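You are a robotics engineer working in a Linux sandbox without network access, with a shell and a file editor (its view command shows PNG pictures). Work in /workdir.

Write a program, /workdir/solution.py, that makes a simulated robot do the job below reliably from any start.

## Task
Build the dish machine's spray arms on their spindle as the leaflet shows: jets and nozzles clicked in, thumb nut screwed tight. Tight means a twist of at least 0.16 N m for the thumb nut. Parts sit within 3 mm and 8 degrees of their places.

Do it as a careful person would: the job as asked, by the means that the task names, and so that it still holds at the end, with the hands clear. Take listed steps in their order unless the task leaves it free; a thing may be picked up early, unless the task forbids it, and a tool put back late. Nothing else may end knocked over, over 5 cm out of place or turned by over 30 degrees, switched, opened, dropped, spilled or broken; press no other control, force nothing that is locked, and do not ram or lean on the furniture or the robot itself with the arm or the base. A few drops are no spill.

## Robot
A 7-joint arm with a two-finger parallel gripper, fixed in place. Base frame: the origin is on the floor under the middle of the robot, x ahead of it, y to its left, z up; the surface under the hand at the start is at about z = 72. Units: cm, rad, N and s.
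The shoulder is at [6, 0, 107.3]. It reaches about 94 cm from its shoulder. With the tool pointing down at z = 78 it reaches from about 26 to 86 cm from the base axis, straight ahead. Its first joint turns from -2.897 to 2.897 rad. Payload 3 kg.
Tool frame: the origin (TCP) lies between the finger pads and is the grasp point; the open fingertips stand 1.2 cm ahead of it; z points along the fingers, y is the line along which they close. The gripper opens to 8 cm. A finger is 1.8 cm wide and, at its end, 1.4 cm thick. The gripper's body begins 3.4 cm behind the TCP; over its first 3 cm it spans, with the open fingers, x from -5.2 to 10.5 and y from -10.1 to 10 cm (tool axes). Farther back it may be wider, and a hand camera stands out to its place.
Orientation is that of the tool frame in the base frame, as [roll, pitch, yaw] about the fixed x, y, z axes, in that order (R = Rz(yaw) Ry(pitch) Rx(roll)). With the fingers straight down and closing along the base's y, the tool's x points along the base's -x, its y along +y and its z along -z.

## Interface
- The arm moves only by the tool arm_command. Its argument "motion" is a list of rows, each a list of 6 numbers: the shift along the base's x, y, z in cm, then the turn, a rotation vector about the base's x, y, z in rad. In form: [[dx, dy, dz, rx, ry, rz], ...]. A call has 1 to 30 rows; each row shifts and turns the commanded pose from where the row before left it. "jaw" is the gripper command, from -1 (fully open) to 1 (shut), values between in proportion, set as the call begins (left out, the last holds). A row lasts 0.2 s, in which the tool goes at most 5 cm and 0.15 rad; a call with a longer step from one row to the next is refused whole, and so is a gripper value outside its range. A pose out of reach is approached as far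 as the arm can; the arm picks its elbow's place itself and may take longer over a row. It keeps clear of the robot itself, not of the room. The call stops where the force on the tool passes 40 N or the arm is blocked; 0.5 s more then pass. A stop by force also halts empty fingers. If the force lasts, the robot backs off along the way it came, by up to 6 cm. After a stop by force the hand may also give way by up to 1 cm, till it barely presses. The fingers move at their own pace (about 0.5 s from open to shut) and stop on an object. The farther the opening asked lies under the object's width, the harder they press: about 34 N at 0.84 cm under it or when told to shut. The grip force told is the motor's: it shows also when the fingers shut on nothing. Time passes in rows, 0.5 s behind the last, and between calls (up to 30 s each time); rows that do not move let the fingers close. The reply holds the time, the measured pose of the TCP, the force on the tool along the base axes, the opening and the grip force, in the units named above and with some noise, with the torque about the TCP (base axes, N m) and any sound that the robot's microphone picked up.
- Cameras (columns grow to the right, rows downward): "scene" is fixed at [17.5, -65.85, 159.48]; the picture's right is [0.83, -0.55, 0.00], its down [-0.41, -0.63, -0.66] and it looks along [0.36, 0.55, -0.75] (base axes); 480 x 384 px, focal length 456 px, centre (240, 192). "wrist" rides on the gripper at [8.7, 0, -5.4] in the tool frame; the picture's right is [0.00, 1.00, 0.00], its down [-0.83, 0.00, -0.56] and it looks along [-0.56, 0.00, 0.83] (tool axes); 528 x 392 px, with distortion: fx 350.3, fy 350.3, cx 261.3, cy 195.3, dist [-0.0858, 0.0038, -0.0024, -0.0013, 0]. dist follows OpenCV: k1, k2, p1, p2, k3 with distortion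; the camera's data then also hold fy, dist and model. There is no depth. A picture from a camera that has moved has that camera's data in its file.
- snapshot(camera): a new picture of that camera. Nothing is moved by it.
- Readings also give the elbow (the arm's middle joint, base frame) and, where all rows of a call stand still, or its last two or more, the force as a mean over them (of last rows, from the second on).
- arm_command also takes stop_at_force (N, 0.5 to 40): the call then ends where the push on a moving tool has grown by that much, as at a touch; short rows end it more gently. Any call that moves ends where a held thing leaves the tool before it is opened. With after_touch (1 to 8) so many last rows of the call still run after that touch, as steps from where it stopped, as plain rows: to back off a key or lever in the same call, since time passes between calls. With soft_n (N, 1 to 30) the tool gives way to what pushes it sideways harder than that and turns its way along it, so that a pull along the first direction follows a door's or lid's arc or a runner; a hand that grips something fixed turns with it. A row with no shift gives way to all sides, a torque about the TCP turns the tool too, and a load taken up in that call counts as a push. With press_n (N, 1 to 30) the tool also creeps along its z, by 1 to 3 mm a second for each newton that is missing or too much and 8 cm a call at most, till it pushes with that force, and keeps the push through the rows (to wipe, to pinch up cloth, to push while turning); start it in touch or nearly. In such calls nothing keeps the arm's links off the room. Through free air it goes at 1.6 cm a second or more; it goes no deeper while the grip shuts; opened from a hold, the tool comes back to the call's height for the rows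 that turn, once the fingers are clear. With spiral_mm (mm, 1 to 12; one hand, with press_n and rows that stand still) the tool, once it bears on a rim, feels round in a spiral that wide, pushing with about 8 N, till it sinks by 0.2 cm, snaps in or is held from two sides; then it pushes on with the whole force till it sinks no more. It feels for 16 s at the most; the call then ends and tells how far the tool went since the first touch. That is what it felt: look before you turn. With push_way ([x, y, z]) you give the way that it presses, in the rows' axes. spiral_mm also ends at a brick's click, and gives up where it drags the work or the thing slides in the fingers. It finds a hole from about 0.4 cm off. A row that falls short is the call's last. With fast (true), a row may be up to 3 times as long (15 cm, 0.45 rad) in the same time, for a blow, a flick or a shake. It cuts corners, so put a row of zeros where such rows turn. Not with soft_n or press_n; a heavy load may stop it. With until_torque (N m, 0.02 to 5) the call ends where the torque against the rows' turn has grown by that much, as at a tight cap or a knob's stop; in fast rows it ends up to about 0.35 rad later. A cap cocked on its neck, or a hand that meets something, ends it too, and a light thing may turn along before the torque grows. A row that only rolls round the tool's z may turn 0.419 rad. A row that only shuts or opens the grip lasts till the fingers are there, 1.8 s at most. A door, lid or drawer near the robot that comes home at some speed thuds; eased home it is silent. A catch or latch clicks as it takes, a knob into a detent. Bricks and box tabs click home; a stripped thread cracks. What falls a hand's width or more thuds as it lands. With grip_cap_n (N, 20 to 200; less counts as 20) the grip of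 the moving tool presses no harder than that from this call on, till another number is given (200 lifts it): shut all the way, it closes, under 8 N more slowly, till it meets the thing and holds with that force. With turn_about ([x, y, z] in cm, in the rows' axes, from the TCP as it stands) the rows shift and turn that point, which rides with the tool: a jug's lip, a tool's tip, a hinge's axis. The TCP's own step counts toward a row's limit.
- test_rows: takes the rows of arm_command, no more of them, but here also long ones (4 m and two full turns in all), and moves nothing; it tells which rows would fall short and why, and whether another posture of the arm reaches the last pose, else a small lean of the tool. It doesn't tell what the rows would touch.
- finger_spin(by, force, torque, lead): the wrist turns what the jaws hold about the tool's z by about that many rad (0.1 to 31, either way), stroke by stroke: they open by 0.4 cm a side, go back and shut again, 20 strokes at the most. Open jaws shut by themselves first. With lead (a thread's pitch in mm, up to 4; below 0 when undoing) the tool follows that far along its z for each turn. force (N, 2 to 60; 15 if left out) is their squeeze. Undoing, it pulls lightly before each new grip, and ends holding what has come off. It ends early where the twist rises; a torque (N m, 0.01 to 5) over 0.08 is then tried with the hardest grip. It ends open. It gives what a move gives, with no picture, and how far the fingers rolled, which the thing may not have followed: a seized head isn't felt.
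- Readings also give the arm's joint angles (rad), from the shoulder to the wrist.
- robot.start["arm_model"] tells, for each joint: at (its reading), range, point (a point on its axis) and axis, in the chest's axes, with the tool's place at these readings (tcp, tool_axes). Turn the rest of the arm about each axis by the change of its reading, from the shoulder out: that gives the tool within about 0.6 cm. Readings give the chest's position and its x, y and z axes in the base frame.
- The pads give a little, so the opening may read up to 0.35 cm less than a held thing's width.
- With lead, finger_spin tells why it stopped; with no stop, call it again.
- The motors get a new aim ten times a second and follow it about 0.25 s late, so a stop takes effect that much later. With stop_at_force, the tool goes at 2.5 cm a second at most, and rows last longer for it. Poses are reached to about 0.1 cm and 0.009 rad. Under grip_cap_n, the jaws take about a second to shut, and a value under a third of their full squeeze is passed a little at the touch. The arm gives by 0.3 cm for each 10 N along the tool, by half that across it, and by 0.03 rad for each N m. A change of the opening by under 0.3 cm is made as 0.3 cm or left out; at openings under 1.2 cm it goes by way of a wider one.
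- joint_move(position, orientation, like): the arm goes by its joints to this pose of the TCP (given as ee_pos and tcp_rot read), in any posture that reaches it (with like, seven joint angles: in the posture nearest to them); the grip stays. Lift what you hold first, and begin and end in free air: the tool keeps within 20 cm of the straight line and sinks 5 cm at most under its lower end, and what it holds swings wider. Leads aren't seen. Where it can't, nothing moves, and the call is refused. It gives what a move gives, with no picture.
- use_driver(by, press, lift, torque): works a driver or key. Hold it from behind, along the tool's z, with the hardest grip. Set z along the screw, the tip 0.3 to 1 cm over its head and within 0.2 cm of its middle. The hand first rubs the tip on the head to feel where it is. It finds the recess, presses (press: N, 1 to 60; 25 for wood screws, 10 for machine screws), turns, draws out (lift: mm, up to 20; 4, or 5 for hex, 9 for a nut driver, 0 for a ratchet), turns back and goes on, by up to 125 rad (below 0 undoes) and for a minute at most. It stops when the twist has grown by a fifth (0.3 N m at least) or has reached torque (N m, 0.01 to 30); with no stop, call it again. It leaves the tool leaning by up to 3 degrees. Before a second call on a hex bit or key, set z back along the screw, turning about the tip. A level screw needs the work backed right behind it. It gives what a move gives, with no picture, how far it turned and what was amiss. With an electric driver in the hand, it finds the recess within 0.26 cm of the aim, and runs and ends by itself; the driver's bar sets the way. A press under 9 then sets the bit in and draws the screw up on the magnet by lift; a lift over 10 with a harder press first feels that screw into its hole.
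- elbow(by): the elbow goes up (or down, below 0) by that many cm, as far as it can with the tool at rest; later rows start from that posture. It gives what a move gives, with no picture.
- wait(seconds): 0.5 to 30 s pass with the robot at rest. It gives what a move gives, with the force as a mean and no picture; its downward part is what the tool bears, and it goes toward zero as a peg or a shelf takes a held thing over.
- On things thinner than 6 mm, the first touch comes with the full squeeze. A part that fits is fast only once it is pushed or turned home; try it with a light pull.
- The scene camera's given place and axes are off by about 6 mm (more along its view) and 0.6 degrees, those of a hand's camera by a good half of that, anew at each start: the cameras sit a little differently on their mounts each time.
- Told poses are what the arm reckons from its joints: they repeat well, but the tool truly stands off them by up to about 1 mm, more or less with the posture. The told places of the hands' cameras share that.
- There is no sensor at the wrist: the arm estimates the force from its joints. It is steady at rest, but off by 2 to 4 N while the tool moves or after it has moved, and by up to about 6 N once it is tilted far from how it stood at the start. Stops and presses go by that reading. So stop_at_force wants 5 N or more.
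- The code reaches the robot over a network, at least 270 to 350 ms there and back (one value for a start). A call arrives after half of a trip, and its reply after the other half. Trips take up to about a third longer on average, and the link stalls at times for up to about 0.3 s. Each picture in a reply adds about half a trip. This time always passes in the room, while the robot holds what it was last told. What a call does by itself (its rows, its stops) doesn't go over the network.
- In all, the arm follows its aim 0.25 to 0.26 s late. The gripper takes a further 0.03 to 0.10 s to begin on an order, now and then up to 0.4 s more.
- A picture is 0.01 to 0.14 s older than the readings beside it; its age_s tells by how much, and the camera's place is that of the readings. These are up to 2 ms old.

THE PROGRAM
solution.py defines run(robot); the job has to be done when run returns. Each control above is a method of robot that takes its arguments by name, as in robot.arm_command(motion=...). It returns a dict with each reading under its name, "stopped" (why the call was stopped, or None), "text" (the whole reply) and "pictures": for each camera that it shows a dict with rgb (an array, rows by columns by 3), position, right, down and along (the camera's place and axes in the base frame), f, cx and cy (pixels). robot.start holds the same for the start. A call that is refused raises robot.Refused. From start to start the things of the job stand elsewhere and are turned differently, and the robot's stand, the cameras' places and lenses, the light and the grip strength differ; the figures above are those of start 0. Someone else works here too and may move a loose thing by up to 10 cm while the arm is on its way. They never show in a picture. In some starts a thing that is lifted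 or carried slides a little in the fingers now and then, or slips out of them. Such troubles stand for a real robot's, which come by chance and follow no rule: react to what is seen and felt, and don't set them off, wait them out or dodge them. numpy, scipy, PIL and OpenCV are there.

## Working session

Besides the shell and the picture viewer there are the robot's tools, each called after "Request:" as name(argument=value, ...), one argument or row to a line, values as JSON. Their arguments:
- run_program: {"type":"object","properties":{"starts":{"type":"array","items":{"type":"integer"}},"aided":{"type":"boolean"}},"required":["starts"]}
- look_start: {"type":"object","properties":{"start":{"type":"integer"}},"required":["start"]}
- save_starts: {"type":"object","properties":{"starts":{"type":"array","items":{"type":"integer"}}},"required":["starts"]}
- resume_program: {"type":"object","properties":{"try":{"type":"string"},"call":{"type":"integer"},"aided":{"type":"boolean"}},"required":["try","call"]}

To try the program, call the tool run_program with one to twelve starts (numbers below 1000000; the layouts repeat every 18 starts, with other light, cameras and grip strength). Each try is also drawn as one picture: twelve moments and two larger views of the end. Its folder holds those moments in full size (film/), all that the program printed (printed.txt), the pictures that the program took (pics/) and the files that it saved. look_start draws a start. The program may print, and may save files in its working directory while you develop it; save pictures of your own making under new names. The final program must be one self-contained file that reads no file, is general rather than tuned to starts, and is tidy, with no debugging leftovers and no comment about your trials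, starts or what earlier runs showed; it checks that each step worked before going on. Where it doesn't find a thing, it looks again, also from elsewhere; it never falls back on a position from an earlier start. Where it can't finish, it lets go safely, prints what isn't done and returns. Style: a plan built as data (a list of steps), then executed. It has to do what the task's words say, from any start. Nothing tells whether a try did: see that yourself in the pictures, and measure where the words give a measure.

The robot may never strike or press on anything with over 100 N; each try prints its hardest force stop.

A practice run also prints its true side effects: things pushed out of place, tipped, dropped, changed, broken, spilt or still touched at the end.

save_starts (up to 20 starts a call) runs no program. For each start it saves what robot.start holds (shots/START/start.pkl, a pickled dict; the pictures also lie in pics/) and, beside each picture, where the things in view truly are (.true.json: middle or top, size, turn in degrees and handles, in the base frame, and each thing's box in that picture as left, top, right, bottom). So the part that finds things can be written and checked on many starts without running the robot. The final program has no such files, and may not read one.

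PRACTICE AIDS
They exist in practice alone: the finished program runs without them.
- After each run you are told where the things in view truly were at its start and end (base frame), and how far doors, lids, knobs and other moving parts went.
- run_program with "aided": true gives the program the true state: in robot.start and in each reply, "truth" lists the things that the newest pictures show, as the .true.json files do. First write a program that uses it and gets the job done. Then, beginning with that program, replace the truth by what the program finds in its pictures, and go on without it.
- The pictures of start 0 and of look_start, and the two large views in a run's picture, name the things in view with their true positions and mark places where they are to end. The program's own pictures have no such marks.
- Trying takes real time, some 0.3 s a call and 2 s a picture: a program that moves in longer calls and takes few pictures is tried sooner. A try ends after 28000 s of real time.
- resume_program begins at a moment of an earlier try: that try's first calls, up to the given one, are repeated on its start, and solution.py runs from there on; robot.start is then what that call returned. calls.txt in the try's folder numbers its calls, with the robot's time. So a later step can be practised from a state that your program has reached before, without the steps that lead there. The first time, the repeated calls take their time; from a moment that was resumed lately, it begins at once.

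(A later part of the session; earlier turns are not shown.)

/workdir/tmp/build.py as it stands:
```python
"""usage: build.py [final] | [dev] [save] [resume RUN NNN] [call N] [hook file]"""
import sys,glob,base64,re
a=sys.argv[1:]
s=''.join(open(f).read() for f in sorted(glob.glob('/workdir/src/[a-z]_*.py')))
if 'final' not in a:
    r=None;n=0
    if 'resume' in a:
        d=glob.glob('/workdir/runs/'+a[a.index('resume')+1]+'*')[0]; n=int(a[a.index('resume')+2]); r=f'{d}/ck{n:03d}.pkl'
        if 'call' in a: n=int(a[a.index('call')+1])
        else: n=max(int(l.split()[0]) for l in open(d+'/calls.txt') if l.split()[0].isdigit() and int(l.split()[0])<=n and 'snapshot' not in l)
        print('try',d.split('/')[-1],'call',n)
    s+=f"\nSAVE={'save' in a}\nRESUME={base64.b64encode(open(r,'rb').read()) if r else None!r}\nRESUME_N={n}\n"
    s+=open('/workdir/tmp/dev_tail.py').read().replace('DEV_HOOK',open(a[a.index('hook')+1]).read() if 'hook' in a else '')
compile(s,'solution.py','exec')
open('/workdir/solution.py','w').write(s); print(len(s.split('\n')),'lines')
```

```bash
cd /workdir && export OMP_NUM_THREADS=1 OPENBLAS_NUM_THREADS=1 && cp -r src src_v6 && python tmp/build.py final && python tmp/undef.py | grep -v "unused local"; grep -n "open(\|pickle\|truth\|import " solution.py; awk 'length>120' solution.py | wc -l; sed -n 1,610p solution.py
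```

```text
2388 lines
unused globals {'run'}
unused methods []
long lines []
6:import contextlib
7:import copy
8:import itertools
9:import math
10:from dataclasses import dataclass
11:from operator import itemgetter
13:import cv2
14:import numpy as np
15:from numpy.linalg import inv, norm
16:from scipy.spatial import cKDTree
17:from scipy.spatial.transform import Rotation
1200:    def open(self, width):
1743:                self.hand.open(OPEN)
1860:        hand.open(0)
1891:            hand.open(min(grip.opening, hand.opening))
1893:            hand.open(grip.opening)
1912:        hand.open(grip.opening)
1918:        hand.open(0)
1920:            hand.open(grip.opening)
1948:        self.hand.open(max(self.held.width, self.hand.gap) + play)
2026:        hand.open(bar + 1.6)
2030:        hand.open(bar + 0.3)
2032:        hand.open(bar + 1.6)
2081:        self.hand.open(OPEN)
2209:            hand.open(0)
2236:        hand.open(opening)
2240:        hand.open(part.shape.width + 0.3)
2241:        hand.open(0)
2247:        hand.open(0)
2308:        hand.open(OPEN)
2322:        hand.open(grip.opening)
2325:        hand.open(0)
0
"""Builds the dish machine's spray arms on their spindle, as the leaflet shows.

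Lengths are in cm and angles in rad. A pose is a 4 x 4 matrix; a part's own z is
the axis that points up once it is fitted.
"""
import contextlib
import copy
import itertools
import math
from dataclasses import dataclass
from operator import itemgetter

import cv2
import numpy as np
from numpy.linalg import inv, norm
from scipy.spatial import cKDTree
from scipy.spatial.transform import Rotation

DEG = math.pi / 180
TABLE = 72.0
OPEN = 8.0
X, Y, Z = np.eye(3)
FIRST = itemgetter(0)


# ---------------------------------------------------------------- geometry

def unit(v):
    v = np.asarray(v, float)
    return v / (norm(v, axis=-1, keepdims=True) + 1e-12)


def spin(vector):
    return cv2.Rodrigues(np.asarray(vector, float))[0]


def turn_between(a, b):
    """The rotation vector that takes pose a's axes to pose b's."""
    return Rotation.from_matrix(b[:3, :3] @ a[:3, :3].T).as_rotvec()


def pose(origin=(0, 0, 0), axes=np.eye(3)):
    T = np.eye(4)
    T[:3, :3], T[:3, 3] = axes, origin
    return T


def apply(T, points):
    return points @ T[:3, :3].T + T[:3, 3]


def shifted(T, by):
    return pose(by) @ T


def nudged(T, step, pivot=None):
    """T shifted by step[:3] and turned by step[3:6] about the pivot (its origin if left out)."""
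    pivot, R = T[:3, 3] if pivot is None else pivot, spin(step[3:6])
    return pose(pivot + step[:3] + R @ (T[:3, 3] - pivot), R @ T[:3, :3])


def level(angle):
    return np.array([math.cos(angle), math.sin(angle), 0.0])


def bearing(v):
    return math.atan2(v[1], v[0])


def wrap(angle, period=2 * math.pi):
    return (angle + period / 2) % period - period / 2


def tipped(heading, tilt):
    """Axes whose z leans from the vertical by tilt towards the heading."""
    return spin(Z * heading) @ spin(Y * tilt)


def tilt_of(T):
    return math.acos(np.clip(T[2, 2], -1, 1))


def hand_axes(heading, pitch=0.0):
    """Fingers down, then swung towards the heading by pitch, which lowers the camera."""
    return tipped(heading, math.pi - pitch)


# ------------------------------------------------------------------ shapes

class Lathe:
    """A solid of revolution: (radius, z) corners from the bottom up, and a bore."""

    def __init__(self, profile, bore=0.0, at=(0, 0, 0), step=0.22, bevel=0.0):
        self.profile, self.bore, self.at = np.array(profile, float), bore, np.array(at, float)
        self.step = step
        loop = np.vstack([[bore, profile[0][1]], self.profile, [bore, profile[-1][1]]])
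        sides = np.roll(loop, -1, 0) - loop
        faces = unit(np.c_[sides[:, 1], -sides[:, 0]])
        rims = []
        for corner, out in zip(loop, unit(faces + np.roll(faces, 1, 0))):
            if corner[0] > 0:
                count = int(np.clip(2 * math.pi * corner[0] / step, 14, 64))
                rims.append(self._ring(corner - bevel * out, out, (np.arange(count) + 0.5) * 2 * math.pi / count))
        self.rims = np.concatenate(rims)
        self.walls = [wall for wall in zip(loop[1:-2], sides[1:-2], faces[1:-2]) if wall[2][0] > 0.3]
        around = np.linspace(0, 2 * math.pi, int(10 + 7 * self.profile[:, 0].max()), endpoint=False)
        self.lumps = [np.concatenate([self._ring(start + share * side, face, around)[:, 0]
                                      for share in np.linspace(0, 1, 2 + int(norm(side) / 0.7))])
                      for start, side, face in self.walls]
        self.skin = np.concatenate(self.lumps + [self._ring(start + share * side, face, around)[:, 0]
                                                 for start, side, face in zip(loop, sides, faces) if face[1] > 0.95
                                                 for share in np.linspace(0, 1, 2 + int(norm(side) / 0.7))[1:-1]])

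    def _ring(self, corner, out, angles, along=None):
        def lift(rz):
            rz = np.asarray(rz)
            return np.stack(np.broadcast_arrays(rz[..., 0] * np.cos(angles), rz[..., 0] * np.sin(angles),
                                                rz[..., 1]), -1)
        way = np.c_[-np.sin(angles), np.cos(angles), 0 * angles] if along is None else lift(along)
        return np.stack([lift(corner) + self.at, way, lift(out)], 1)

    def edges(self, eye):
        """Rows of (point, direction, outward) on the rims and on the outline seen from the eye."""
        eye, found = eye - self.at, [self.rims]
        for start, side, face in self.walls:
            graze = (start[0] - face[1] * (eye[2] - start[1]) / face[0]) / (norm(eye[:2]) + 1e-9)
            if abs(graze) < 1:
                point, way, _ = self._ring(start, face, np.array([bearing(eye) + math.acos(graze)]), side)[0]
                count = min(14, round(norm(np.cross(way, unit(point - self.at - eye))) / self.step))
                corners = np.tile(start + side * ((np.arange(count) + 0.5) / max(count, 1))[:, None], (2, 1))
                angles = bearing(eye) + np.repeat([1, -1], count) * math.acos(graze)
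                found.append(self._ring(corners, face, angles, unit(side)))
        return np.concatenate(found)

    def holds(self, points):
        q = points - self.at
        radius = np.hypot(q[..., 0], q[..., 1])
        outer = np.interp(q[..., 2], self.profile[:, 1], self.profile[:, 0], left=0, right=0)
        return (radius < outer) & (radius >= self.bore)


class Block:
    """A box between two corners, given in a frame of its own."""

    def __init__(self, low, high, step=0.5, frame=np.eye(4)):
        self.low, self.high, self.frame = np.array(low, float), np.array(high, float), frame
        middle, half = (self.low + self.high) / 2, (self.high - self.low) / 2
        rows = []
        for k, signs in itertools.product(range(3), itertools.product((-1, 1), repeat=2)):
            out, way, count = np.insert(signs, k, 0), np.eye(3)[k], max(1, int(2 * half[k] / step))
            rows += [(middle + half * (out + way * s), way, unit(out))
                     for s in (np.arange(count) + 0.5) * 2 / count - 1]
        self.rims = np.array(rows) @ frame[:3, :3].T + np.outer((1, 0, 0), frame[:3, 3])
        ticks = [np.linspace(a, b, 2 + int((b - a) / step / 1.2)) for a, b in zip(self.low, self.high)]
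        grid = np.stack(np.meshgrid(*ticks), -1).reshape(-1, 3)
        self.skin = apply(frame, grid[((grid == self.low) | (grid == self.high)).any(1)])
        self.lumps = [self.skin]

    def edges(self, eye):
        return self.rims

    def holds(self, points):
        local = (points - self.frame[:3, 3]) @ self.frame[:3, :3]
        return ((local > self.low) & (local < self.high)).all(-1)


class Mark:
    """Edges drawn on a face, with no body of their own."""

    def __init__(self, rows):
        self.rims = np.array(rows, float)
        self.skin, self.lumps = self.rims[:1, 0], []

    @classmethod
    def circle(cls, radius, at):
        return cls([(at + radius * level(a), level(a + math.pi / 2), Z) for a in np.arange(16) * math.pi / 8])

    def edges(self, eye):
        return self.rims

    def holds(self, points):
        return np.zeros(points.shape[:-1], bool)


class Shape:
    """A kind of thing: its solids, and the band of its axis where the pads take it."""

    DEPTHS = np.array([0.04, 0.1, 0.2, 0.35, 0.55, 0.8, 1.2, 1.7, 2.4, 3.4, 5.0])

    def __init__(self, *solids, band=None, width=None, two_faced=False, on_fingers=False):
        self.solids, self.band, self.width = solids, band, width
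        self.sockets, self.seat = (), None
        self.two_faced, self.on_fingers = two_faced, on_fingers
        self.skin = np.concatenate([solid.skin for solid in solids])
        self.low, self.high = self.skin.min(0), self.skin.max(0)
        self.middle = (self.low + self.high) / 2
        self.reach = norm(self.skin - self.middle, axis=1).max()

    def holds(self, points):
        return np.any([solid.holds(points) for solid in self.solids], 0)

    def edges(self, eye):
        """The edges that the eye sees, and which of them lie on the outline."""
        rows = np.concatenate([solid.edges(eye) for solid in self.solids])
        probe = rows[:, 0] + 0.06 * rows[:, 2]
        depths = np.r_[-self.DEPTHS, 0, self.DEPTHS]
        march = probe[:, None] + unit(probe - eye)[:, None] * depths[:, None]
        hit = self.holds(march)
        seen = ~hit[:, depths <= 0].any(1)
        return rows[seen], ~hit[seen].any(1)


def ring(radius, height):
    return Shape(Lathe([(radius, 0), (radius, height)], bore=0.65, bevel=0.035),
                 band=(0, height), width=2 * radius, two_faced=True)


class SprayArm(Shape):
    """A bar along x with a hub and end caps. Its sockets are given by their reach along the bar."""

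    def __init__(self, half, bar, seat, hub, height, reaches, mouth):
        sockets, stops = [side * reach for reach in reaches for side in (1, -1)], (hub * 0.8, half, half + 0.8)
        super().__init__(Lathe([(hub, 0), (hub, height)], bore=0.65),
                         *[Block((min(ends), -bar / 2, 0), (max(ends), bar / 2, seat))
                           for side in (1, -1) for ends in side * np.array([stops[:2], stops[1:]])],
                         *[Mark.circle(mouth, np.array([x, 0, seat])) for x in sockets],
                         band=(0, height), width=2 * hub)
        self.sockets, self.seat, self.bar, self.mouth = sockets, seat, bar, mouth
        self.pivot = np.array([hub - 0.5, 0, height / 2])
        self.socket = Shape(Mark.circle(mouth, 0 * Z), Mark([(x * X + side * bar / 2 * Y, X, side * Y)
                                                             for x in np.linspace(-1.5, 1.5, 6) for side in (1, -1)]))


JET = Shape(Lathe([(0.39, -1.0), (0.52, -0.82), (0.52, 0), (1.025, 0), (1.03, 1.1), (0.6, 1.61)]),
            Mark.circle(0.275, 1.61 * Z), band=(0, 1.1), width=2.1)
NOZZLE = Shape(Lathe([(0.28, -0.79), (0.38, -0.63), (0.385, 0), (0.72, 0), (0.72, 1.12), (0.39, 1.52)], step=0.16),
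               Mark.circle(0.135, 1.53 * Z), band=(0, 1.12), width=1.46)
BEARING, SPACER, WASHER = ring(1.8, 1.0), ring(1.4, 2.2), ring(1.5, 0.4)
NUT = Shape(Lathe([(0.92, 0), (0.92, 0.4), (1.68, 0.4), (1.68, 1.6)], bore=0.45), band=(0.4, 1.6), width=3.4)
WASH_ARM = SprayArm(15, 3.0, 1.8, 2.4, 2.4, (6.5, 12.5), 0.6)
RINSE_ARM = SprayArm(13, 2.0, 1.4, 1.8, 2.0, (5.5, 11.0), 0.46)
BOSS, SHOULDER, TIP = 3.5, 11.5, 12.7
SPINDLE = Shape(Lathe([(5, 0), (5, 0.5), (2.2, 0.5), (2.2, BOSS), (0.6, BOSS), (0.6, SHOULDER),
                       (0.4, SHOULDER), (0.4, TIP)], step=0.35))
BOLTS = Shape(*[Lathe([(0.52, 0.5), (0.52, 0.9)], at=3.7 * level((k + 0.5) * math.pi / 2)) for k in range(4)])
RACK = Shape(Block((-10, -5.5, 0), (10, 5.5, 2.0)))
LEAFLET = Shape(Block((0, -21, 0), (0.3, 21, 29.7), 1.0, pose((0, 0, 0.45), spin(Y * 30.5 * DEG))),
                Block((0.3, -21, 0), (19.3, 21, 0.4), 1.5))
LEAFLET_FOOT = Shape(Block((0, -21, 0), (3, 21, 1)))

# Each kind of thing: its shape, the colour it is found by, and how many there are.
KINDS = {
    "spindle": (SPINDLE, "grey", 1),
    "leaflet": (LEAFLET, "grey", 1),
    "rack": (RACK, "grey", 2),
    "wash arm": (WASH_ARM, "grey", 1),
    "rinse arm": (RINSE_ARM, "grey", 1),
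    "bearing": (BEARING, "green", 1),
    "red jet": (JET, "red", 2),
    "blue jet": (JET, "blue", 2),
    "washer": (WASHER, "orange", 1),
    "nozzle": (NOZZLE, "brass", 4),
    "spacer": (SPACER, "black", 1),
    "nut": (NUT, "grey", 1),
}


# ------------------------------------------------------------------ vision

MOUNT = pose((8.655, 0, -5.32), np.c_[Y, np.cross(unit((-0.562, 0, 0.827)), Y), unit((-0.562, 0, 0.827))])

# One finger in the tool frame, with y counted from the face of its pad.
FINGER = [((-0.9, 0, -0.58), (0.9, 1.45, 1.15)),
          ((-0.95, 0.75, -1.5), (0.95, 2.3, -0.58)),
          ((-1.05, 1.2, -3.4), (1.05, 2.75, -1.5))]
PAD_EDGES = [((0.88, 0.925, -0.4), (0.88, 0.92, 0.85), Y),
             ((0.5, 0.77, -0.6), (-0.7, 0.77, -0.6), Y),
             ((0.82, 0.3, 1.0), (0.82, 0.75, 1.01), Z),
             ((-0.88, 0.2, -0.54), (-0.88, 0.6, -0.55), -X)]

# Hue and least saturation in the plane of log(red / green) and log(blue / green).
PAINTS = {"red": (-4 * DEG, 0.4), "orange": (-54 * DEG, 0.42), "brass": (-74 * DEG, 0.3),
          "green": (-136 * DEG, 0.35), "blue": (135 * DEG, 0.42)}


def ramp(values, start, end):
    return np.clip((values - start) / (end - start), 0, 1).astype("f4")


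def finger_boxes(gap):
    boxes = np.array(FINGER) + Y * gap / 2
    return np.concatenate([boxes, np.sort(boxes * (1, -1, 1), axis=1)])


def corners_of(boxes):
    picks = np.array(list(itertools.product((0, 1), repeat=3)))
    return boxes[:, picks, np.arange(3)]


def lookup(image, pixels):
    flat = pixels.astype("f4").reshape(-1, pixels.shape[-2], 2)
    values = cv2.remap(image, flat[..., 0], flat[..., 1], cv2.INTER_LINEAR, borderMode=cv2.BORDER_REPLICATE)
    return values.reshape(pixels.shape[:-1] + image.shape[2:])


def blot(image, pixels, margin=0):
    hull = cv2.convexHull(pixels.round().astype("i4"))
    cv2.fillConvexPoly(image, hull, 0)
    cv2.polylines(image, [hull], True, 0, 2 * margin + 1)


class Eye:
    """What is learnt about the wrist camera: where it sits, and how it shows white and the table."""

    def __init__(self):
        self.mount = MOUNT
        self.white = np.zeros(2)
        self.table = np.array([-0.2, 0.13])


class View:
    """One picture of the wrist camera."""

    def __init__(self, picture, gap, eye):
        self.eye, self.gap = eye, gap
        left, _, right = np.linalg.svd(np.c_[picture["right"], picture["down"], picture["along"]])
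        self.tool = pose(picture["position"], left @ right) @ inv(MOUNT)
        self.focus = np.array([picture["f"], picture.get("fy", picture["f"])])
        self.centre = np.array([picture["cx"], picture["cy"]])
        self.dist = picture.get("dist", np.zeros(5))
        self.size = np.array(picture["rgb"].shape[1::-1])
        smooth = cv2.GaussianBlur(picture["rgb"].astype("f4"), (0, 0), 0.7)
        self.tones = 16 * np.sqrt(smooth + 4)
        logs = np.log(smooth + 8)
        self.chroma, self.light = logs[..., [0, 2]] - logs[..., 1:2], logs.max(-1)
        self.free = np.ones(self.light.shape, "f4")
        self.layers = {}

    @property
    def camera(self):
        return self.tool @ self.eye.mount

    def pixels(self, points):
        """Where points given in the camera's frame fall in the picture."""
        xy = np.clip(points[..., :2] / np.maximum(points[..., 2:], 0.1), -1.3, 1.3)
        x, y = xy[..., 0], xy[..., 1]
        k1, k2, p1, p2, k3 = self.dist
        r2 = x * x + y * y
        gain = 1 + r2 * (k1 + r2 * (k2 + r2 * k3))
        return self.centre + self.focus * np.stack([x * gain + 2 * p1 * x * y + p2 * (r2 + 2 * x * x),
                                                    y * gain + 2 * p2 * x * y + p1 * (r2 + 2 * y * y)], -1)

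    def project(self, points):
        return self.pixels(apply(inv(self.camera), points))

    def frames(self, pixels, margin=3):
        inside = ((pixels > margin) & (pixels < self.size - 1 - margin)).all(-1)
        return inside & (lookup(self.free, pixels) > 0.5) if len(pixels) else inside

    def behind_fingers(self, points, margin=0.06):
        """Whether a finger stands between the camera and points given in the camera's frame."""
        origin, rays = self.eye.mount[:3, 3], points @ self.eye.mount[:3, :3].T
        boxes = finger_boxes(self.gap) + np.array([[-margin], [margin]])
        cuts = (boxes - origin) / (rays[:, None, None] + 1e-9)
        enter, leave = cuts.min(2).max(-1), cuts.max(2).min(-1)
        return ((enter < leave) & (enter < 1)).any(1)

    def shows(self, points, margin=3):
        local = apply(inv(self.camera), np.atleast_2d(points))
        return self.frames(self.pixels(local), margin) & ~self.behind_fingers(local)

    def overlooks(self, shape, T):
        """Whether a good share of a shape is in the picture, and seen from well above."""
        return unit((self.camera - T)[:3, 3])[2] > 0.25 and self.shows(apply(T, shape.skin[::4])).mean() > 0.2

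    def layer(self, name):
        """How much each pixel looks like the named colour, from 0 to 1."""
        if name not in self.layers:
            self.layers[name] = self._paint(name)
        return self.layers[name]

    def _paint(self, name):
        if name == "clear":
            clear = np.ones(self.light.shape, "u1")
            for box in corners_of(finger_boxes(self.gap)):
                blot(clear, self.project(apply(self.tool, box)))
            return cv2.erode(clear, np.ones((7, 7)), borderValue=0).astype("f4")
        if name == "black":
            usual = np.median(self.light[self.layer("clear") > 0])
            return ramp(usual - self.light, 0.45, 0.85) * (1 - self.layer("blue"))
        if name == "hole":
            filled = cv2.morphologyEx(self.light, cv2.MORPH_CLOSE, np.ones((17, 17)))
            return ramp(filled - self.light, 0.1, 0.5)
        chroma = self.chroma - self.eye.white
        if name in PAINTS:
            hue, least = PAINTS[name]
            along, across = chroma @ level(hue)[:2], chroma @ level(hue + math.pi / 2)[:2]
            return ramp(along, least - 0.09, least + 0.09) * ramp(abs(np.arctan2(across, along)), 0.55, 0.3)
        table = self.eye.table
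        along, across = chroma @ table / (table @ table), abs(chroma @ unit((-table[1], table[0])))
        if name == "table":
            return ramp(along, 0.35, 0.65) * ramp(along, 2.2, 1.7) * ramp(across, 0.2, 0.1)
        return ramp(along, 0.65, 0.35) * ramp(norm(chroma, axis=-1), 0.4, 0.25)

    def without(self, things):
        """The same picture with some things blotted out."""
        view = copy.copy(self)
        view.free = self.free.copy()
        for thing in things:
            for lump in (lump for solid in thing.shape.solids for lump in solid.lumps):
                points = apply(inv(self.camera) @ thing.at, lump)
                if (points[:, 2] > 1).any():
                    blot(view.free, self.pixels(points[points[:, 2] > 1]), 3)
        return view

    def contour(self, shape, T):
        """A shape's visible edges: their points, pixels, normals in the picture, and which are outline."""
        rows, outline = shape.edges(inv(T)[:3, 3])
        points = apply(T, rows[:, 0])
        pixels = self.pixels(points)
        way, out = [self.pixels(points + 0.02 * rows[:, k] @ T[:3, :3].T) - pixels for k in (1, 2)]
        normals = unit(way[:, ::-1] * (1, -1))
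        normals *= np.where((normals * out).sum(1) < 0, -1, 1)[:, None]
        keep = self.frames(pixels) & (shape.on_fingers | ~self.behind_fingers(points))
        return rows[keep, 0], pixels[keep], normals[keep], outline[keep]

    def search(self, pixels, normals, reach, colour=None):
        """The likeliest edge along each normal: its offset in pixels and its contrast.

        With a colour, only an edge where that colour ends counts.
        """
        steps = np.arange(-reach - 1.5, reach + 1.6, 0.5)
        line = pixels[:, None] + normals[:, None] * steps[:, None]
        beside = normals[:, None, ::-1] * (0.8, -0.8)
        image = self.layer(colour) if colour else self.tones
        profile = sum(lookup(image, line + k * beside) for k in (-1, 0, 1)) / 3
        drop = profile[:, :-2] - profile[:, 2:]
        slope = 60 * np.maximum(drop, 0) if colour else norm(drop, axis=2)
        before, here, after = slope[:, :-2], slope[:, 1:-1], slope[:, 2:]
        merit = (here >= before) * (here > after) * np.sqrt(here) * np.exp(-1.2 * (steps[2:-2] / reach) ** 2)
        best = np.arange(len(pixels)), merit.argmax(1)
        fine = 0.25 * (before - after)[best] / np.minimum((before + after - 2 * here)[best], -1e-6)
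        return steps[2:-2][best[1]] + np.clip(fine, -0.3, 0.3), here[best] * (merit[best] > 0)


def adjust(sights, slack, passes, colour=None):
    """Finds the numbers x that lay shapes on their edges in the pictures.

    A sight is (view, shape, place), where place(x) is the shape's pose before the camera.
    slack tells how far each number may be from 0. A pass is (reach in cm, by colour or not).
    """
    slack = np.asarray(slack, float)
    x = np.zeros(len(slack))
    for reach, by_colour in passes:
        ties = []
        for view, shape, place in sights:
            T = place(x)
            points, pixels, normals, outline = view.contour(shape, T)
            if by_colour:
                points, pixels, normals = points[outline], pixels[outline], normals[outline]
            if len(points) > 3:
                span = max(1.5, round(reach * view.focus[0] / norm(apply(T, shape.middle))))
                offsets, contrast = view.search(pixels, normals, span, colour if by_colour else None)
                ties.append((view, place, points, normals, (pixels * normals).sum(1) + offsets,
                             np.c_[ramp(contrast, 3, 14), np.full(len(points), 0.25 * span + 0.1)]))
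        if not ties:
            break

        def misses(numbers):
            return np.concatenate([(view.pixels(apply(place(numbers), points)) * normals).sum(1) - wanted
                                   for view, place, points, normals, wanted, _ in ties])
        trust, scale = np.concatenate([tie[-1] for tie in ties]).T
        miss = misses(x)
        slopes = np.array([misses(x + 1e-4 * e) - miss for e in np.eye(len(x))]).T / 1e-4
        step = np.zeros(len(x))
        for _ in range(4):
            weights = trust / (1 + ((miss + slopes @ step) / scale) ** 2) / (1 + scale) ** 2
            step = -np.linalg.solve(slopes.T * weights @ slopes + np.diag(slack ** -2),
                                    slopes.T * weights @ miss + x / slack ** 2)
        x = x + step
    return x


def edge_score(views, shape, T):
    """The share of a shape's edges that the pictures show, from 0 to 1."""
    found = []
    for view in views:
        _, pixels, normals, _ = view.contour(shape, inv(view.camera) @ T)
        if len(pixels) > 3:
            offsets, contrast = view.search(pixels, normals, 2)
            found.extend(ramp(contrast, 3, 10) * np.exp(-(offsets / 1.3) ** 2))
    return sum(found) / (len(found) + 5)


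def paint_score(views, shape, T, colour):
    """How well a shape's silhouette and the patch of its colour cover each other, from 0 to 1."""
    ticks = np.linspace(-1.15, 1.15, 28) * shape.reach
    grid = np.stack(np.meshgrid(ticks, ticks), -1).reshape(-1, 2)
    grid, both, either = grid[norm(grid, axis=1) < ticks[-1]], 0, 1
    for view in views:
        local = inv(view.camera) @ T
        middle = apply(local, shape.middle)
        sideways = unit(np.cross(middle, Y))
        points = middle + grid @ np.array([sideways, unit(np.cross(middle, sideways))])
        pixels = view.pixels(points)
        seen = view.frames(pixels) & ~view.behind_fingers(points)
        inside = shape.holds(apply(inv(local), points[:, None] + unit(points)[:, None] * ticks[2:-2, None])).any(1)
        paint = lookup(view.layer(colour), pixels)
        both, either = both + (inside * paint)[seen].sum(), either + np.maximum(inside, paint)[seen].sum()
    return both / either


def bore_score(views, T):
    """How clearly the nut shows a dark hole in a plain face, from 0 to 1."""
    scores, around = [], np.array([level(k * math.pi / 8) for k in range(16)])
    for view in views:
        facing = unit(apply(inv(T), view.camera[:3, 3]))[2]
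        if abs(facing) > 0.4:
            hole, face = [lookup(view.light, view.project(apply(T, radius * around + Z * height)))
                          for radius, height in ([(0.2, 1.6), (1.1, 1.6)] if facing > 0 else [(0.2, 0), (1.35, 0.4)])]
            scores.append(ramp(np.median(face) - hole.mean(), 0.05, 0.3) * ramp(face.std(), 0.25, 0.1))
    return sum(scores) / (len(scores) + 0.3)


def agreement(views, shape, T, colour):
    """How well the pictures bear out a shape at a pose, from 0 to 1."""
    edges = edge_score(views, shape, T)
    if shape is NUT:
        return 0.75 * edges + 0.25 * bore_score(views, T)
    return edges if colour == "grey" else (edges + paint_score(views, shape, T, colour)) / 2


ROUGH = [(0.9, True), (0.6, True), (0.35, True)]
FINE = [(0.25, False), (0.15, False), (0.08, False), (0.06, False)]


def fit(views, shape, T, slack, passes, colour=None, pivot=None):
    """The pose near T that suits the pictures; slack is for a shift and a turn in base axes."""
    pivot = apply(T, shape.middle if pivot is None else pivot)
    sights = [(view, shape, lambda x, back=inv(view.camera): back @ nudged(T, x, pivot)) for view in views]
    return nudged(T, adjust(sights, slack, passes, colour), pivot)


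def fit_held(view, shape, hold):
    """How a part lies between the pads, as (score, pose in the tool): as it did before, unless it clearly slid.

    One picture tells little about depth, so the part is taken to slide along the fingers or across the line of sight.
    """
    pivot = apply(hold, Z * np.mean(shape.band))
    slide = Z if abs(hold[2, 2]) > 0.7 else unit(np.cross(pivot - view.eye.mount[:3, 3], -Y))
    axes = np.c_[np.cross(Y, slide), Y, slide]

    def refined(start, shift, turn, passes):
        def moved(x):
            return nudged(start, np.r_[axes @ x[:3], x[3:]], pivot)
        slack = [0.03, 0.02, shift, 0.01, turn, 0.1 if shape.sockets else 0.01]
        found = moved(adjust([(view, shape, lambda x: inv(view.eye.mount) @ moved(x))], slack, passes))
        return edge_score([view], shape, view.tool @ found), found
    kept = refined(hold, 0.08, 0.03, FINE)
    slid = max((refined(nudged(hold, np.r_[slide * shift, Y * turn], pivot), 0.3, 0.2, [(0.35, False)] + FINE)
                for shift in (0, 0.4, -0.4, 0.8) for turn in (0, 0.25, -0.25)), key=FIRST)
    return slid if slid[0] > kept[0] + 0.12 else kept


def pad_shape():
    rows = [(start + s * (end - start), unit(end - start), out)
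            for edge in np.array(PAD_EDGES) for side in (1, -1)
            for start, end, out in [(edge + np.outer((1, 1, 0), Y * OPEN / 2)) * (1, side, 1)]
            for s in np.linspace(0, 1, int(3 + 8 * norm(end - start)))]
    return Shape(Mark(rows), on_fingers=True)


PADS = pad_shape()


def calibrate(eye, views):
    """Finds the camera's true place on the hand, and its colours, from pictures with open fingers."""
    ticks = np.arange(-1.0, 1.01, 0.07)
    shifts = np.stack(np.meshgrid(ticks, ticks, np.arange(-1.3, 1.31, 0.13)), -1).reshape(-1, 1, 3)
    rows, light = PADS.solids[0].rims[::2], np.mean([view.light for view in views], 0)
    inner, outer = [lookup(light, views[0].pixels(apply(inv(MOUNT), rows[:, 0] + k * rows[:, 2]) - shifts))
                    for k in (-0.08, 0.08)]
    rough = MOUNT @ pose(shifts[np.clip(outer - inner, -0.6, 0.6).mean(1).argmax(), 0])
    sights = [(view, PADS, lambda x: inv(nudged(rough, x, np.zeros(3)))) for view in views[:4]]
    eye.mount = nudged(rough, adjust(sights, [0.3] * 3 + [0.003] * 3, FINE[1:]), np.zeros(3))
    clear = views[0].layer("clear") > 0
    fingers = cv2.erode((~clear).astype("u1"), np.ones((19, 19)), borderValue=0) > 0
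    eye.white = np.median([view.chroma[fingers] for view in views], (0, 1))
    ground = np.concatenate([view.chroma[clear][::20] for view in views]) - eye.white
    eye.table = np.median(ground[norm(ground, axis=1) > 0.13], 0)


def true_up(eye, views, things):
    """Refines the camera's turn on its mount, and large things that lie on the table, together."""
    start = eye.mount

    def placed(k, x):
        return nudged(things[k].at, np.r_[x[7 + 3 * k:9 + 3 * k], x[6], 0, 0, x[9 + 3 * k]])
    sights = [(view, PADS, lambda x: inv(nudged(start, x, np.zeros(3)))) for view in views[:4]]
    sights += [(view, thing.shape, lambda x, k=k, view=view:
                inv(view.tool @ nudged(start, x, np.zeros(3))) @ placed(k, x))
               for k, thing in enumerate(things) for view in views if view.shows(thing.middle)[0]]
    x = adjust(sights, [0.1] * 3 + [0.003] * 3 + [0.08] + [0.5, 0.5, 0.05] * len(things), FINE[:3])
    eye.mount = nudged(start, x, np.zeros(3))
    for k, thing in enumerate(things):
        thing.at = placed(k, x)


# ------------------------------------------------------------------- world
```

```bash
cd /workdir && sed -n 610,1140p solution.py
```

```text
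HALF_TURN = pose(axes=spin(Z * math.pi))
TIPPING = 4 * DEG


@dataclass(eq=False)
class Thing:
    kind: str
    at: np.ndarray
    score: float = 0.0
    fitted: bool = False
    host: "Thing" = None
    rest: float = TABLE
    studied: bool = False

    @property
    def shape(self):
        return KINDS[self.kind][0]

    @property
    def colour(self):
        return KINDS[self.kind][1]

    @property
    def middle(self):
        return apply(self.at, self.shape.middle)

    @property
    def small(self):
        return self.shape.reach < 3

    @property
    def heading(self):
        return bearing(self.at[:3, 0])


class Canvas:
    """Pictures laid together as a map seen from above, at a height that may vary over the map."""

    CELL = 0.25

    def __init__(self, views, height):
        self.views = views
        spread = np.array([(x, y, 1) for x in (-0.8, 0.8) for y in (-0.6, 0.6)])
        rays = [(view.camera[:3, 3], spread @ view.camera[:3, :3].T) for view in views]
        feet = np.concatenate([eye + ray * (eye[2] - TABLE) / np.maximum(-ray[:, 2:], 0.6) for eye, ray in rays])
        self.origin = np.floor(feet.min(0)[:2])
        xy = np.stack(np.meshgrid(*[np.arange(a, b, self.CELL) for a, b in zip(self.origin, feet.max(0))]), -1)
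        self.points = np.dstack([xy, height(xy) if callable(height) else np.full(xy.shape[:2], height)])
        self.pixels = [view.project(self.points).astype("f4") for view in views]
        self.nearness = [(30 / norm(self.points - view.camera[:3, 3], axis=-1)) ** 4 for view in views]

    def layer(self, name, hide=()):
        """The map of a colour, with the things in hide left out, and where it was seen at all."""
        total, weight = 0, 0
        for view, pixels, nearness in zip(self.views, self.pixels, self.nearness):
            counts = lookup(view.layer("clear") * view.without(hide).free, pixels) * nearness
            total, weight = total + counts * lookup(view.layer(name), pixels), weight + counts
        return (total / (weight + 1e-3)).astype("f4"), weight > 0.01

    def peaks(self, image, least, apart):
        """Places where the image is highest, best first."""
        size = 2 * int(apart / self.CELL) + 1
        image = image + np.linspace(0, 1e-3, image.size, dtype="f4").reshape(image.shape)
        tops = (image >= cv2.dilate(image, np.ones((size, size)))) & (image > least)
        return self.points[tops][np.argsort(-image[tops])]

    def stencil_match(self, image, shape, reach, headings):
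        """The pose at which the image is most set within a flat shape and most clear around it."""
        ticks = np.arange(-reach, reach + 0.01, self.CELL)
        grid = np.stack(np.meshgrid(ticks, ticks, [0.3]), -1)[:, :, 0]
        best = (-1, None)
        for heading in headings:
            local = grid @ spin(Z * heading)
            inner = shape.holds(local).astype("f4")
            around = cv2.dilate(inner, np.ones((13, 13))) - cv2.dilate(inner, np.ones((3, 3)))
            if shape is LEAFLET_FOOT:
                around *= (local[..., 0] < 1.5) * np.where(abs(local[..., 1]) > shape.high[1], 5, 1)
            score = cv2.filter2D(image, -1, inner / inner.sum() - around / around.sum())
            spot = np.unravel_index(score.argmax(), score.shape)
            if score[spot] > best[0]:
                best = (score[spot], pose((*self.points[spot][:2], TABLE), spin(Z * heading)))
        return best


def nearest_views(views, point, count=4):
    """The pictures that show a small thing at this point whole, nearest first."""
    spread = point + 1.3 * np.array([X, -X, Y, -Y])
    showing = [view for view in views if view.shows(spread).all()]
    return sorted(showing, key=lambda view: norm(view.camera[:3, 3] - point))[:count]


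def guesses(shape):
    """The ways in which a small part may have come to rest."""
    tilts = (0, 40, 90) if shape.two_faced else (0, 45, 90, 135, 180)
    return [tipped(k * math.pi / 4, tilt * DEG) for tilt in tilts for k in range(8 if tilt % 180 else 1)]


def underside(shape, T):
    return apply(T, shape.skin)[:, 2].min()


def at_rest(shape, T, floor=TABLE):
    """The pose of rest on a flat top that is nearest to T."""
    tilt = 90 * DEG if shape in (JET, NOZZLE) else round(tilt_of(T) / (90 * DEG)) * 90 * DEG
    hinge = level(bearing(T[:3, 2]) + math.pi / 2)
    T = nudged(T, np.r_[0, 0, 0, hinge * (tilt - tilt_of(T))], apply(T, shape.middle))
    return shifted(T, Z * (floor - underside(shape, T)))


class World:
    """The things that have been found, and the part of the table that is known to be bare."""

    SURE, CLEAR = 0.45, 0.66

    def __init__(self):
        self.things = []
        self.bare = np.zeros((0, 2))
        self.last_seen, self.refuted = None, []

    def all(self, kind):
        return [thing for thing in self.things if thing.kind == kind]

    def one(self, kind):
        return self.all(kind)[0]

    def loose(self, kind):
        return [thing for thing in self.all(kind) if not thing.fitted]

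    def fitted(self):
        return [thing for thing in self.things if thing.fitted]

    def movable(self):
        return [thing for thing in self.things if thing.shape.band and not thing.fitted]

    def lose(self, thing, near):
        self.things.remove(thing)
        self.refuted.append(thing.middle)
        self.last_seen = np.r_[near[:2], TABLE]

    def arms(self):
        return [thing for thing in self.fitted() if thing.shape.sockets]

    def riders(self, arm):
        return [thing for thing in self.things if thing.host is arm]

    def stance(self, arm, heading, side=0):
        """The pose of a fitted arm: level, or with one end tipped down as far as the play of its hub allows."""
        tip = nudged(np.eye(4), np.r_[0, 0, 0, Y * TIPPING * side], arm.shape.pivot * (side, 1, 1))
        return pose((*self.one("spindle").at[:2, 3], arm.rest), spin(Z * heading)) @ tip

    def place(self, thing, at):
        """Notes a thing's new pose, and that of the parts fitted to it."""
        change = at @ inv(thing.at)
        for rider in self.riders(thing) + [thing]:
            rider.at = change @ rider.at

    @contextlib.contextmanager
    def supposing(self, moves):
        """For a while, takes things to be at other poses."""
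        before = [(thing, thing.at) for thing in self.things]
        try:
            for thing, at in moves:
                self.place(thing, at)
            yield
        finally:
            for thing, at in before:
                thing.at = at

    def missing(self):
        return [kind for kind, (_, _, count) in KINDS.items() if len(self.all(kind)) < count]

    def over(self, height):
        """The fitted things that begin above a height."""
        return [thing for thing in self.fitted() if thing.at[2, 3] > height + 0.1]

    def ground(self, xy, under):
        """The height of what a part at these places rests on: the table, a rack or an arm that is low enough."""
        height = np.full(xy.shape[:-1], TABLE)
        for thing in self.all("rack") + self.arms():
            top = thing.rest + (thing.shape.seat or thing.shape.high[2])
            local = (xy - thing.at[:2, 3]) @ thing.at[:2, :2]
            height[(abs(local) < thing.shape.high[:2]).all(-1) & (height < top) & (top < under)] = top
        return height

    def read(self, views, small=True):
        """Adds what is still missing and shows in these pictures, on the table or else on a fitted arm."""
        for kind in self.missing():
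            if KINDS[kind][0].reach > 3:
                self._find_large(views, kind)
        for storey in [TABLE] + [arm.rest for arm in self.arms()]:
            kinds = [kind for kind in self.missing() if KINDS[kind][0].reach < 3]
            if small and kinds:
                canvas = Canvas(views, lambda xy: self.ground(xy, storey + 3) + 1.0)
                for kind in kinds:
                    self._find_small(canvas, kind, storey)

    def _find_large(self, views, kind):
        shape, colour, count = KINDS[kind]
        flat, top, headings = shape, shape.seat or shape.high[2], np.arange(0, 180, 4) * DEG
        if kind == "spindle":
            top, headings = 0.5, [0]
        elif kind == "leaflet":
            if not self.all("spindle"):
                return
            flat, top = LEAFLET_FOOT, 0.5
            headings = bearing(self.one("spindle").middle) + np.arange(-60, 61, 3) * DEG
        canvas = Canvas(views, TABLE + top)
        while len(self.all(kind)) < count:
            image, _ = canvas.layer(colour, [thing for thing in self.things if not thing.small])
            score, at = canvas.stencil_match(image, flat, math.ceil(flat.high[:2].max()) + 4, headings)
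            at = fit(views, shape, at, [1, 1, 0.05, 0.002, 0.002, 0.1], ROUGH[:2] + FINE, colour)
            thing = Thing(kind, at, edge_score(views, shape, at))
            if score < 0.45 or thing.score < 0.4:
                return
            self.things.append(thing)

    def _find_small(self, canvas, kind, storey):
        shape, colour, count = KINDS[kind]
        tall = self.all("leaflet") + self.over(storey)
        arms = self.all("wash arm") + self.all("rinse arm")
        image, _ = canvas.layer(colour, self.things if kind == "nut" else tall + arms * (kind == "spacer"))
        blur = 0.45 * shape.high[0] / canvas.CELL
        seeds = list(canvas.peaks(cv2.GaussianBlur(image, (0, 0), blur), 0.2, shape.high[0])[:24])
        if kind == "nut":
            holes, _ = canvas.layer("hole", tall + arms + [thing for thing in self.things if thing.small])
            seeds += list(canvas.peaks(cv2.GaussianBlur(holes, (0, 0), 1.2), 0.12, 1.5)[:24])
        found = [self.identify(canvas.views, kind, seed) for seed in seeds
                 if seed[2] > storey and self.on_table(seed, 1.0)]
        for thing in sorted(filter(None, found), key=lambda thing: -thing.score):
            apart = all(norm(other.middle - thing.middle) > 1.3 for other in self.things)
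            lenient = kind == "nut" and all(norm(point - thing.middle) > 3 for point in self.refuted)
            if apart and thing.score > (0.3 if lenient else self.SURE) and len(self.all(kind)) < count:
                self.things.append(thing)

    def map_table(self, views):
        canvas = Canvas(views, TABLE)
        image, _ = canvas.layer("table")
        bare = cv2.erode((image > 0.5).astype("u1"), np.ones((5, 5)))
        _, labels, stats, _ = cv2.connectedComponentsWithStats(bare)
        main = labels == 1 + stats[1:, cv2.CC_STAT_AREA].argmax()
        self.bare = np.vstack([self.bare, canvas.points[::4, ::4, :2][main[::4, ::4]]])
        self.rim = cv2.convexHull(self.bare.astype("f4"))

    def on_table(self, point, margin):
        return cv2.pointPolygonTest(self.rim, (float(point[0]), float(point[1])), True) > margin

    def in_sight(self, thing, views):
        """Whether any of the pictures has a free view of a loose thing's place."""
        return not thing.small or bool(nearest_views(self.unhidden(thing, views), thing.middle))

    def unhidden(self, thing, views):
        """The pictures with the fitted things blanked out that may hide a loose thing."""
        return [view.without(self.over(underside(thing.shape, thing.at) - 0.7)) for view in views]

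    def recognise(self, thing, views):
        """Sets a loose thing's pose by new pictures; False if they don't show it where it was."""
        views = self.unhidden(thing, views)
        if thing.small:
            found = self.identify(views, thing.kind, thing.middle, thing.at)
        else:
            at = fit(views, thing.shape, thing.at, [1, 1, 0.1, 0.01, 0.01, 0.1], ROUGH[1:] + FINE, thing.colour)
            found = Thing(thing.kind, at, edge_score(views, thing.shape, at))
        if found is None or found.score < self.SURE or norm(found.middle - thing.middle) > 2.5:
            return False
        thing.at, thing.score = found.at, found.score
        return True

    def follow_arms(self, views, held=()):
        """Finds how the fitted arms, which spin freely and can tip a little, stand now."""
        for arm in sorted(self.arms(), key=lambda thing: -thing.rest):
            showing = [view.without(held) for view in views if view.overlooks(arm.shape, arm.at)]
            arm.score = 0.0
            if showing:
                self._follow_arm(arm, showing)

    def _follow_arm(self, arm, views):
        clear = [view.without(self.over(arm.at[2, 3])) for view in views]

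        def refined(headings):
            fits = [fit(clear, arm.shape, self.stance(arm, heading, side), [0.1, 0.1, 0.08, 0.006, 0.006, 0.1],
                        [(0.5, False)] + FINE) for heading in headings for side in (0, 1, -1)]
            return [(edge_score(clear, arm.shape, at) - 0.5 * tilt_of(at), at) for at in fits]

        def filled(at):
            return sum(paint_score(views, rider.shape, at @ inv(arm.at) @ rider.at, rider.colour)
                       for rider in self.riders(arm))
        arm.score, at = max(refined([arm.heading]), key=FIRST)
        if arm.score < 0.5:
            headings = [heading for heading in arm.heading + np.arange(-90, 90, 2) * DEG
                        if any(view.overlooks(arm.shape, self.stance(arm, heading)) for view in views)]
            headings.sort(key=lambda heading: -edge_score(views, arm.shape, self.stance(arm, heading)))
            arm.score, at = max([(arm.score + 0.08, at)] + refined(headings[:4]), key=FIRST)
        if norm(turn_between(arm.at, at)) > 20 * DEG and filled(at @ HALF_TURN) > filled(at) + 0.4:
            at = at @ HALF_TURN
        if arm.score > 0.35:
            self.place(arm, at)

    def follow_stem(self, part, reach, views, clicked):
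        """Finds how a part stands in a socket: how deep, and leaning which way. False if it isn't surely there."""
        arm, end = part.host, part.shape.low * Z
        views = [view.without([rider for rider in self.riders(arm) if rider is not part]) for view in views]
        leans = [0 * X] + [level(k * math.pi / 3) * 9 * DEG for k in range(6)]
        stances = [(0.35, lean) for lean in leans] + [(depth, 0 * X) for depth in (0.0, 0.15, 0.6, -end[2])]
        found = []
        for depth, lean in stances:
            start = arm.at @ pose((reach, 0, arm.shape.seat - depth), spin(lean)) @ pose(-end)
            at = fit(views, part.shape, start, [0.03, 0.03, 0.1, 0.06, 0.06, 1e-3], ROUGH[2:] + FINE, part.colour,
                     pivot=end)
            found.append((agreement(views, part.shape, at, part.colour) + 0.12 * (clicked and depth == -end[2]), at))
        part.score, at = max(found, key=FIRST)
        if part.score > self.SURE:
            part.at = at
        if len(views) < 2 or part.score < self.SURE:
            return part.score > self.CLEAR
        loose = self.identify(views, part.kind, part.middle)
        return loose is None or loose.score < part.score + 0.15

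    def identify(self, views, kind, seed, known=None):
        """The best pose of a small part near the seed, out of all the ways it may lie."""
        shape, colour, _ = KINDS[kind]
        views = nearest_views(views, seed)
        if not views:
            return None
        paint = None if kind == "nut" else colour
        rough = [(reach, bool(paint)) for reach, _ in ROUGH]
        floor = self.ground(seed[None, :2], seed[2])[0]
        starts = [] if known is None else [known]
        for axes in guesses(shape):
            T = pose(seed - axes @ shape.middle, axes)
            starts.append(shifted(T, Z * (floor - underside(shape, T))))
        lift = 0.8 if len(views) > 1 else 0.1

        def best(poses, turn, passes, count):
            poses = [fit(views, shape, T, [1, 1, lift, turn, turn, 0.4], passes, paint) for T in poses]
            scored = [Thing(kind, T, agreement(views, shape, T, colour)) for T in poses
                      if underside(shape, T) > TABLE - 0.6]
            return sorted(scored, key=lambda thing: -thing.score)[:count]
        likely = best(starts, 0.05, rough + FINE[:1], 4)
        return next(iter(best([thing.at for thing in likely], 0.2, FINE, 1)), None)


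# --------------------------------------------------------------------- arm

class Hitch(Exception):
    """Something did not go as planned; the step can be tried again."""


# The forearm as balls, given by how far they lie back from the wrist and to its side.
FOREARM = np.array([(back, side * min(8, 12 - 0.5 * back)) for back in range(0, 24, 3) for side in (0, 0.5, 1)]
                   + [(back, 0) for back in range(24, 40, 3)])


class Chain:
    """The arm's joints, for many postures at once."""

    def __init__(self, start):
        model, chest = start["arm_model"], np.array(start["chest position"])
        self.rest, (self.low, self.high) = np.array(model["at"]), np.array(model["range"]).T
        self.pivots, self.axes = np.array(model["point"]) + chest, unit(model["axis"])
        left, _, right = np.linalg.svd(np.array(model["tool_axes"]).T)
        self.tool = pose(model["tcp"] + chest, left @ right)
        self.cross = np.array([np.cross(np.eye(3), axis) for axis in self.axes])

    def forward(self, joints):
        """The tool's poses, and the pivots and axes of the joints."""
        T = np.tile(np.eye(4), (len(joints), 1, 1))
        pivots, axes = [], []
        turns = (joints - self.rest).T[..., None, None]
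        for turn, pivot, axis, cross in zip(turns, self.pivots, self.axes, self.cross):
            pivots.append(T[:, :3, :3] @ pivot + T[:, :3, 3])
            axes.append(T[:, :3, :3] @ axis)
            T[:, :3, :3] = T[:, :3, :3] @ (np.eye(3) + np.sin(turn) * cross + (1 - np.cos(turn)) * cross @ cross)
            T[:, :3, 3] = pivots[-1] - T[:, :3, :3] @ pivot
        return T @ self.tool, np.stack(pivots, 1), np.stack(axes, 1)

    def forearms(self, joints):
        """For each posture, points along the forearm and along the beam that stands out at its side."""
        _, pivots, axes = self.forward(joints)
        back = axes[:, 4] * np.sign(((pivots[:, 3] - pivots[:, 5]) * axes[:, 4]).sum(1, keepdims=True))
        return pivots[:, None, 5] + FOREARM @ np.stack([back, axes[:, 5]], 1)

    def approach(self, goals, joints, rounds, margin=0.0, upright=0.0):
        """Moves the joints towards the goals by the least turns; gives them and what is left to go."""
        low, high = self.low + margin, self.high - margin
        for count in range(rounds + 1):
            tools, pivots, axes = self.forward(joints)
            error = np.c_[(goals[:, :3, 3] - tools[:, :3, 3]) / 40,
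                          Rotation.from_matrix(goals[:, :3, :3] @ tools[:, :3, :3].transpose(0, 2, 1)).as_rotvec()]
            if count == rounds:
                return joints, norm(error, axis=1)
            slopes = np.concatenate([np.cross(axes, tools[:, None, :3, 3] - pivots) / 40, axes], 2)
            wish = -joints * np.eye(7)[2] * upright * (count < rounds - 8)
            error -= np.einsum("nij,ni->nj", slopes, wish)
            free = np.ones(joints.shape)
            for _ in range(2):
                some = slopes * free[..., None]
                pull = np.linalg.solve(some.transpose(0, 2, 1) @ some + 1e-3 * np.eye(6), error[..., None])
                step = (some @ pull)[..., 0] + wish
                free[((joints <= low) & (step < 0)) | ((joints >= high) & (step > 0))] = 0
            joints = np.clip(joints + step * np.minimum(1, 0.35 / (abs(step).max(1, keepdims=True) + 1e-9)), low, high)

    def postures(self, goals, present):
        """The best posture for each pose, and its strain: 0 is easy, infinite is out of reach."""
        goals = np.asarray(goals)
        wrists = goals[:, :3, 3] - 21 * goals[:, :3, 2]
        base = np.arctan2(wrists[:, 1], wrists[:, 0])
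        heading = np.arctan2(-goals[:, 0, 1], goals[:, 1, 1])
        seeds = [np.tile(present, (len(goals), 1))]
        for swing, lap in ((0, 0), (0, 1), (1.9, 0), (-1.9, 0)):
            roll = wrap(base - heading - 0.75 * swing + 0.8) - 0.8
            roll = roll - lap * np.sign(roll + 0.8) * 2 * math.pi
            seeds.append(np.column_stack(np.broadcast_arrays(base, 0.5, 0, 1.8, swing, 1.0, roll)))
        seeds = np.clip(np.concatenate(seeds), self.low, self.high)
        joints, error = self.approach(np.tile(goals, (5, 1, 1)), seeds, 32, margin=0.12, upright=0.3)
        room = np.minimum(joints - self.low, self.high - joints)
        strain = (ramp(room, 0.5, 0.1).sum(1) + 2 * ramp(joints[:, 3], 1.1, 0.6) + 2 * ramp(abs(joints[:, 2]), 0.2, 1.4)
                  + ramp(joints[:, 5], 0.5, 0.1))
        strain = np.where((error < 0.004) & (joints[:, 3] > 0.6) & (abs(joints[:, 2]) < 1.3), strain, np.inf)
        effort = strain + 0.15 * norm(joints - present, axis=1)
        best = effort.reshape(5, -1).argmin(0) * len(goals) + np.arange(len(goals))
        return joints[best], strain[best]


# The gripper's body, the camera and the last links, as boxes in the tool frame or the camera's.
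BODY = np.array([((-2.1, -10.2, -6.4), (2.1, 10.2, -3.4)), ((-3.2, -10.2, -10.6), (3.2, 10.2, -6.4)),
                 ((-5.2, -1.8, -8.2), (-2, 1.8, -4.2)), ((2, -1.5, -10), (8.5, 1.5, -6.8)),
                 ((-4.6, -9, -16), (4.6, 4.6, -10.6)), ((-5.2, -5.2, -29), (5.2, 5.2, -16))])
CAMERA_BODY = np.array([((-1.5, -1.4, -2.7), (1.5, 1.4, 0.1))])
BODY_CORNERS = np.vstack([*corners_of(BODY), apply(MOUNT, corners_of(CAMERA_BODY)[0])])


def box_distance(points, boxes):
    if not len(points):
        return 99.0
    outside = np.maximum(boxes[:, None, 0] - points, points - boxes[:, None, 1])
    worst = outside.max(-1)
    return worst.min() if worst.min() < 0 else norm(np.maximum(outside, 0), axis=-1).min()


class Obstacles:
    """Everything that the hand must keep clear of, as points, besides the table and the wall."""

    PEGS = np.array([(x, y, 2.55) for x in (-4, 4) for y in (-2.8, 2.8)])
    RIB = np.array([(x, y, -0.02) for x in (-0.4, 0.4) for y in np.arange(-2.4, 2.5, 0.4)])

    def __init__(self, things, without=()):
        clouds = [apply(thing.at, thing.shape.skin) for thing in things if thing not in without]
        for rack in (thing for thing in things if thing.kind == "rack"):
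            clouds.append(apply(rack.at, self.PEGS))
            clouds += [apply(pose(thing.middle - 0.2 * Z, rack.at[:3, :3]), self.RIB) for thing in things
                       if thing.kind == "washer" and norm(thing.middle - rack.middle) < 9 and not thing.fitted]
        clouds += [apply(thing.at, BOLTS.skin) for thing in things if thing.kind == "spindle"]
        self.points = np.concatenate(clouds)
        self.tree = cKDTree(self.points)
        self.leaflet = next(thing.at for thing in things if thing.kind == "leaflet")
        self.board = self.points[self.points[:, 2] > TABLE + 3][::4]

    def _room(self, points):
        return min(points[:, 2].min() - TABLE, 17 - apply(inv(self.leaflet), points)[:, 0].max())

    def fingers(self, tool, gap, with_table=True):
        boxes = finger_boxes(gap) + np.outer((0, 1), 0.05 * Z)
        near = self.points[self.tree.query_ball_point(tool[:3, 3], gap / 2 + 6.5)]
        room = box_distance(apply(inv(tool), near), boxes)
        return min(room, self._room(apply(tool, np.vstack(corners_of(boxes))))) if with_table else room

    def body(self, tool):
        corners = apply(tool, BODY_CORNERS)
        near = self.points[((self.points > corners.min(0) - 2) & (self.points < corners.max(0) + 2)).all(1)]
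        local = apply(inv(tool), near)
        return min(box_distance(local, BODY), box_distance(apply(inv(MOUNT), local), CAMERA_BODY), self._room(corners))

    def forearm(self, spine):
        return min(norm(self.board - spine[:, None], axis=2).min(), self._room(spine)) - 5.6

    def load(self, shape, T):
        points = apply(T, shape.skin[::2])
        return min(self.tree.query(points, distance_upper_bound=5)[0].min() - 0.3, self._room(points))

    def hand(self, tool, gap, held=None):
        """The least room round the hand and what it holds, given as (shape, pose in the tool)."""
        room = min(self.fingers(tool, gap), self.body(tool))
        return min(room, self.load(held[0], tool @ held[1])) if held else room


YIELD, STIFFNESS = 0.15, 28.0


def steps_between(a, b, stride=4.0, swing=0.13):
    shift, turn = b[:3, 3] - a[:3, 3], turn_between(a, b)
    count = max(1, math.ceil(max(norm(shift) / stride, norm(turn) / swing)))
    return [nudged(a, np.r_[shift, turn] * k / count) for k in range(1, count + 1)]


def raised(tool, height, slant):
    """The tool lifted to a height, on a way that slants by that much towards where the arm reaches easily."""
    out = norm(tool[:2, 3])
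    aside = slant * (np.clip(out, 48, 70) - out) / 15
    return shifted(tool, (height - tool[2, 3]) * (Z + aside * tool[:3, 3] * (1, 1, 0) / out))


class Hand:
    """Moves the tool. Rows add up on the commanded pose, so that pose is kept here as aim."""

    def __init__(self, robot):
        self.robot, self.reply = robot, robot.start
        self.chain, self.eye = Chain(robot.start), Eye()
        self.aim, self.opening = self.measured, OPEN
        self.snapped, self.idle = False, 0.0

    @property
    def measured(self):
        return pose(self.reply["ee_pos"], Rotation.from_euler("xyz", self.reply["tcp_rot"]).as_matrix())

    @property
    def joints(self):
        return np.array(self.reply["joint angles"])

    @property
    def gap(self):
        return self.reply["finger_gap"]

    @property
    def push(self):
        """How hard the tool bears down, reckoned from the reading that was last taken as idle."""
        return self.reply["contact_force"][2] - self.idle

    def call(self, control, **arguments):
        try:
            self.reply = getattr(self.robot, control)(**arguments)
```

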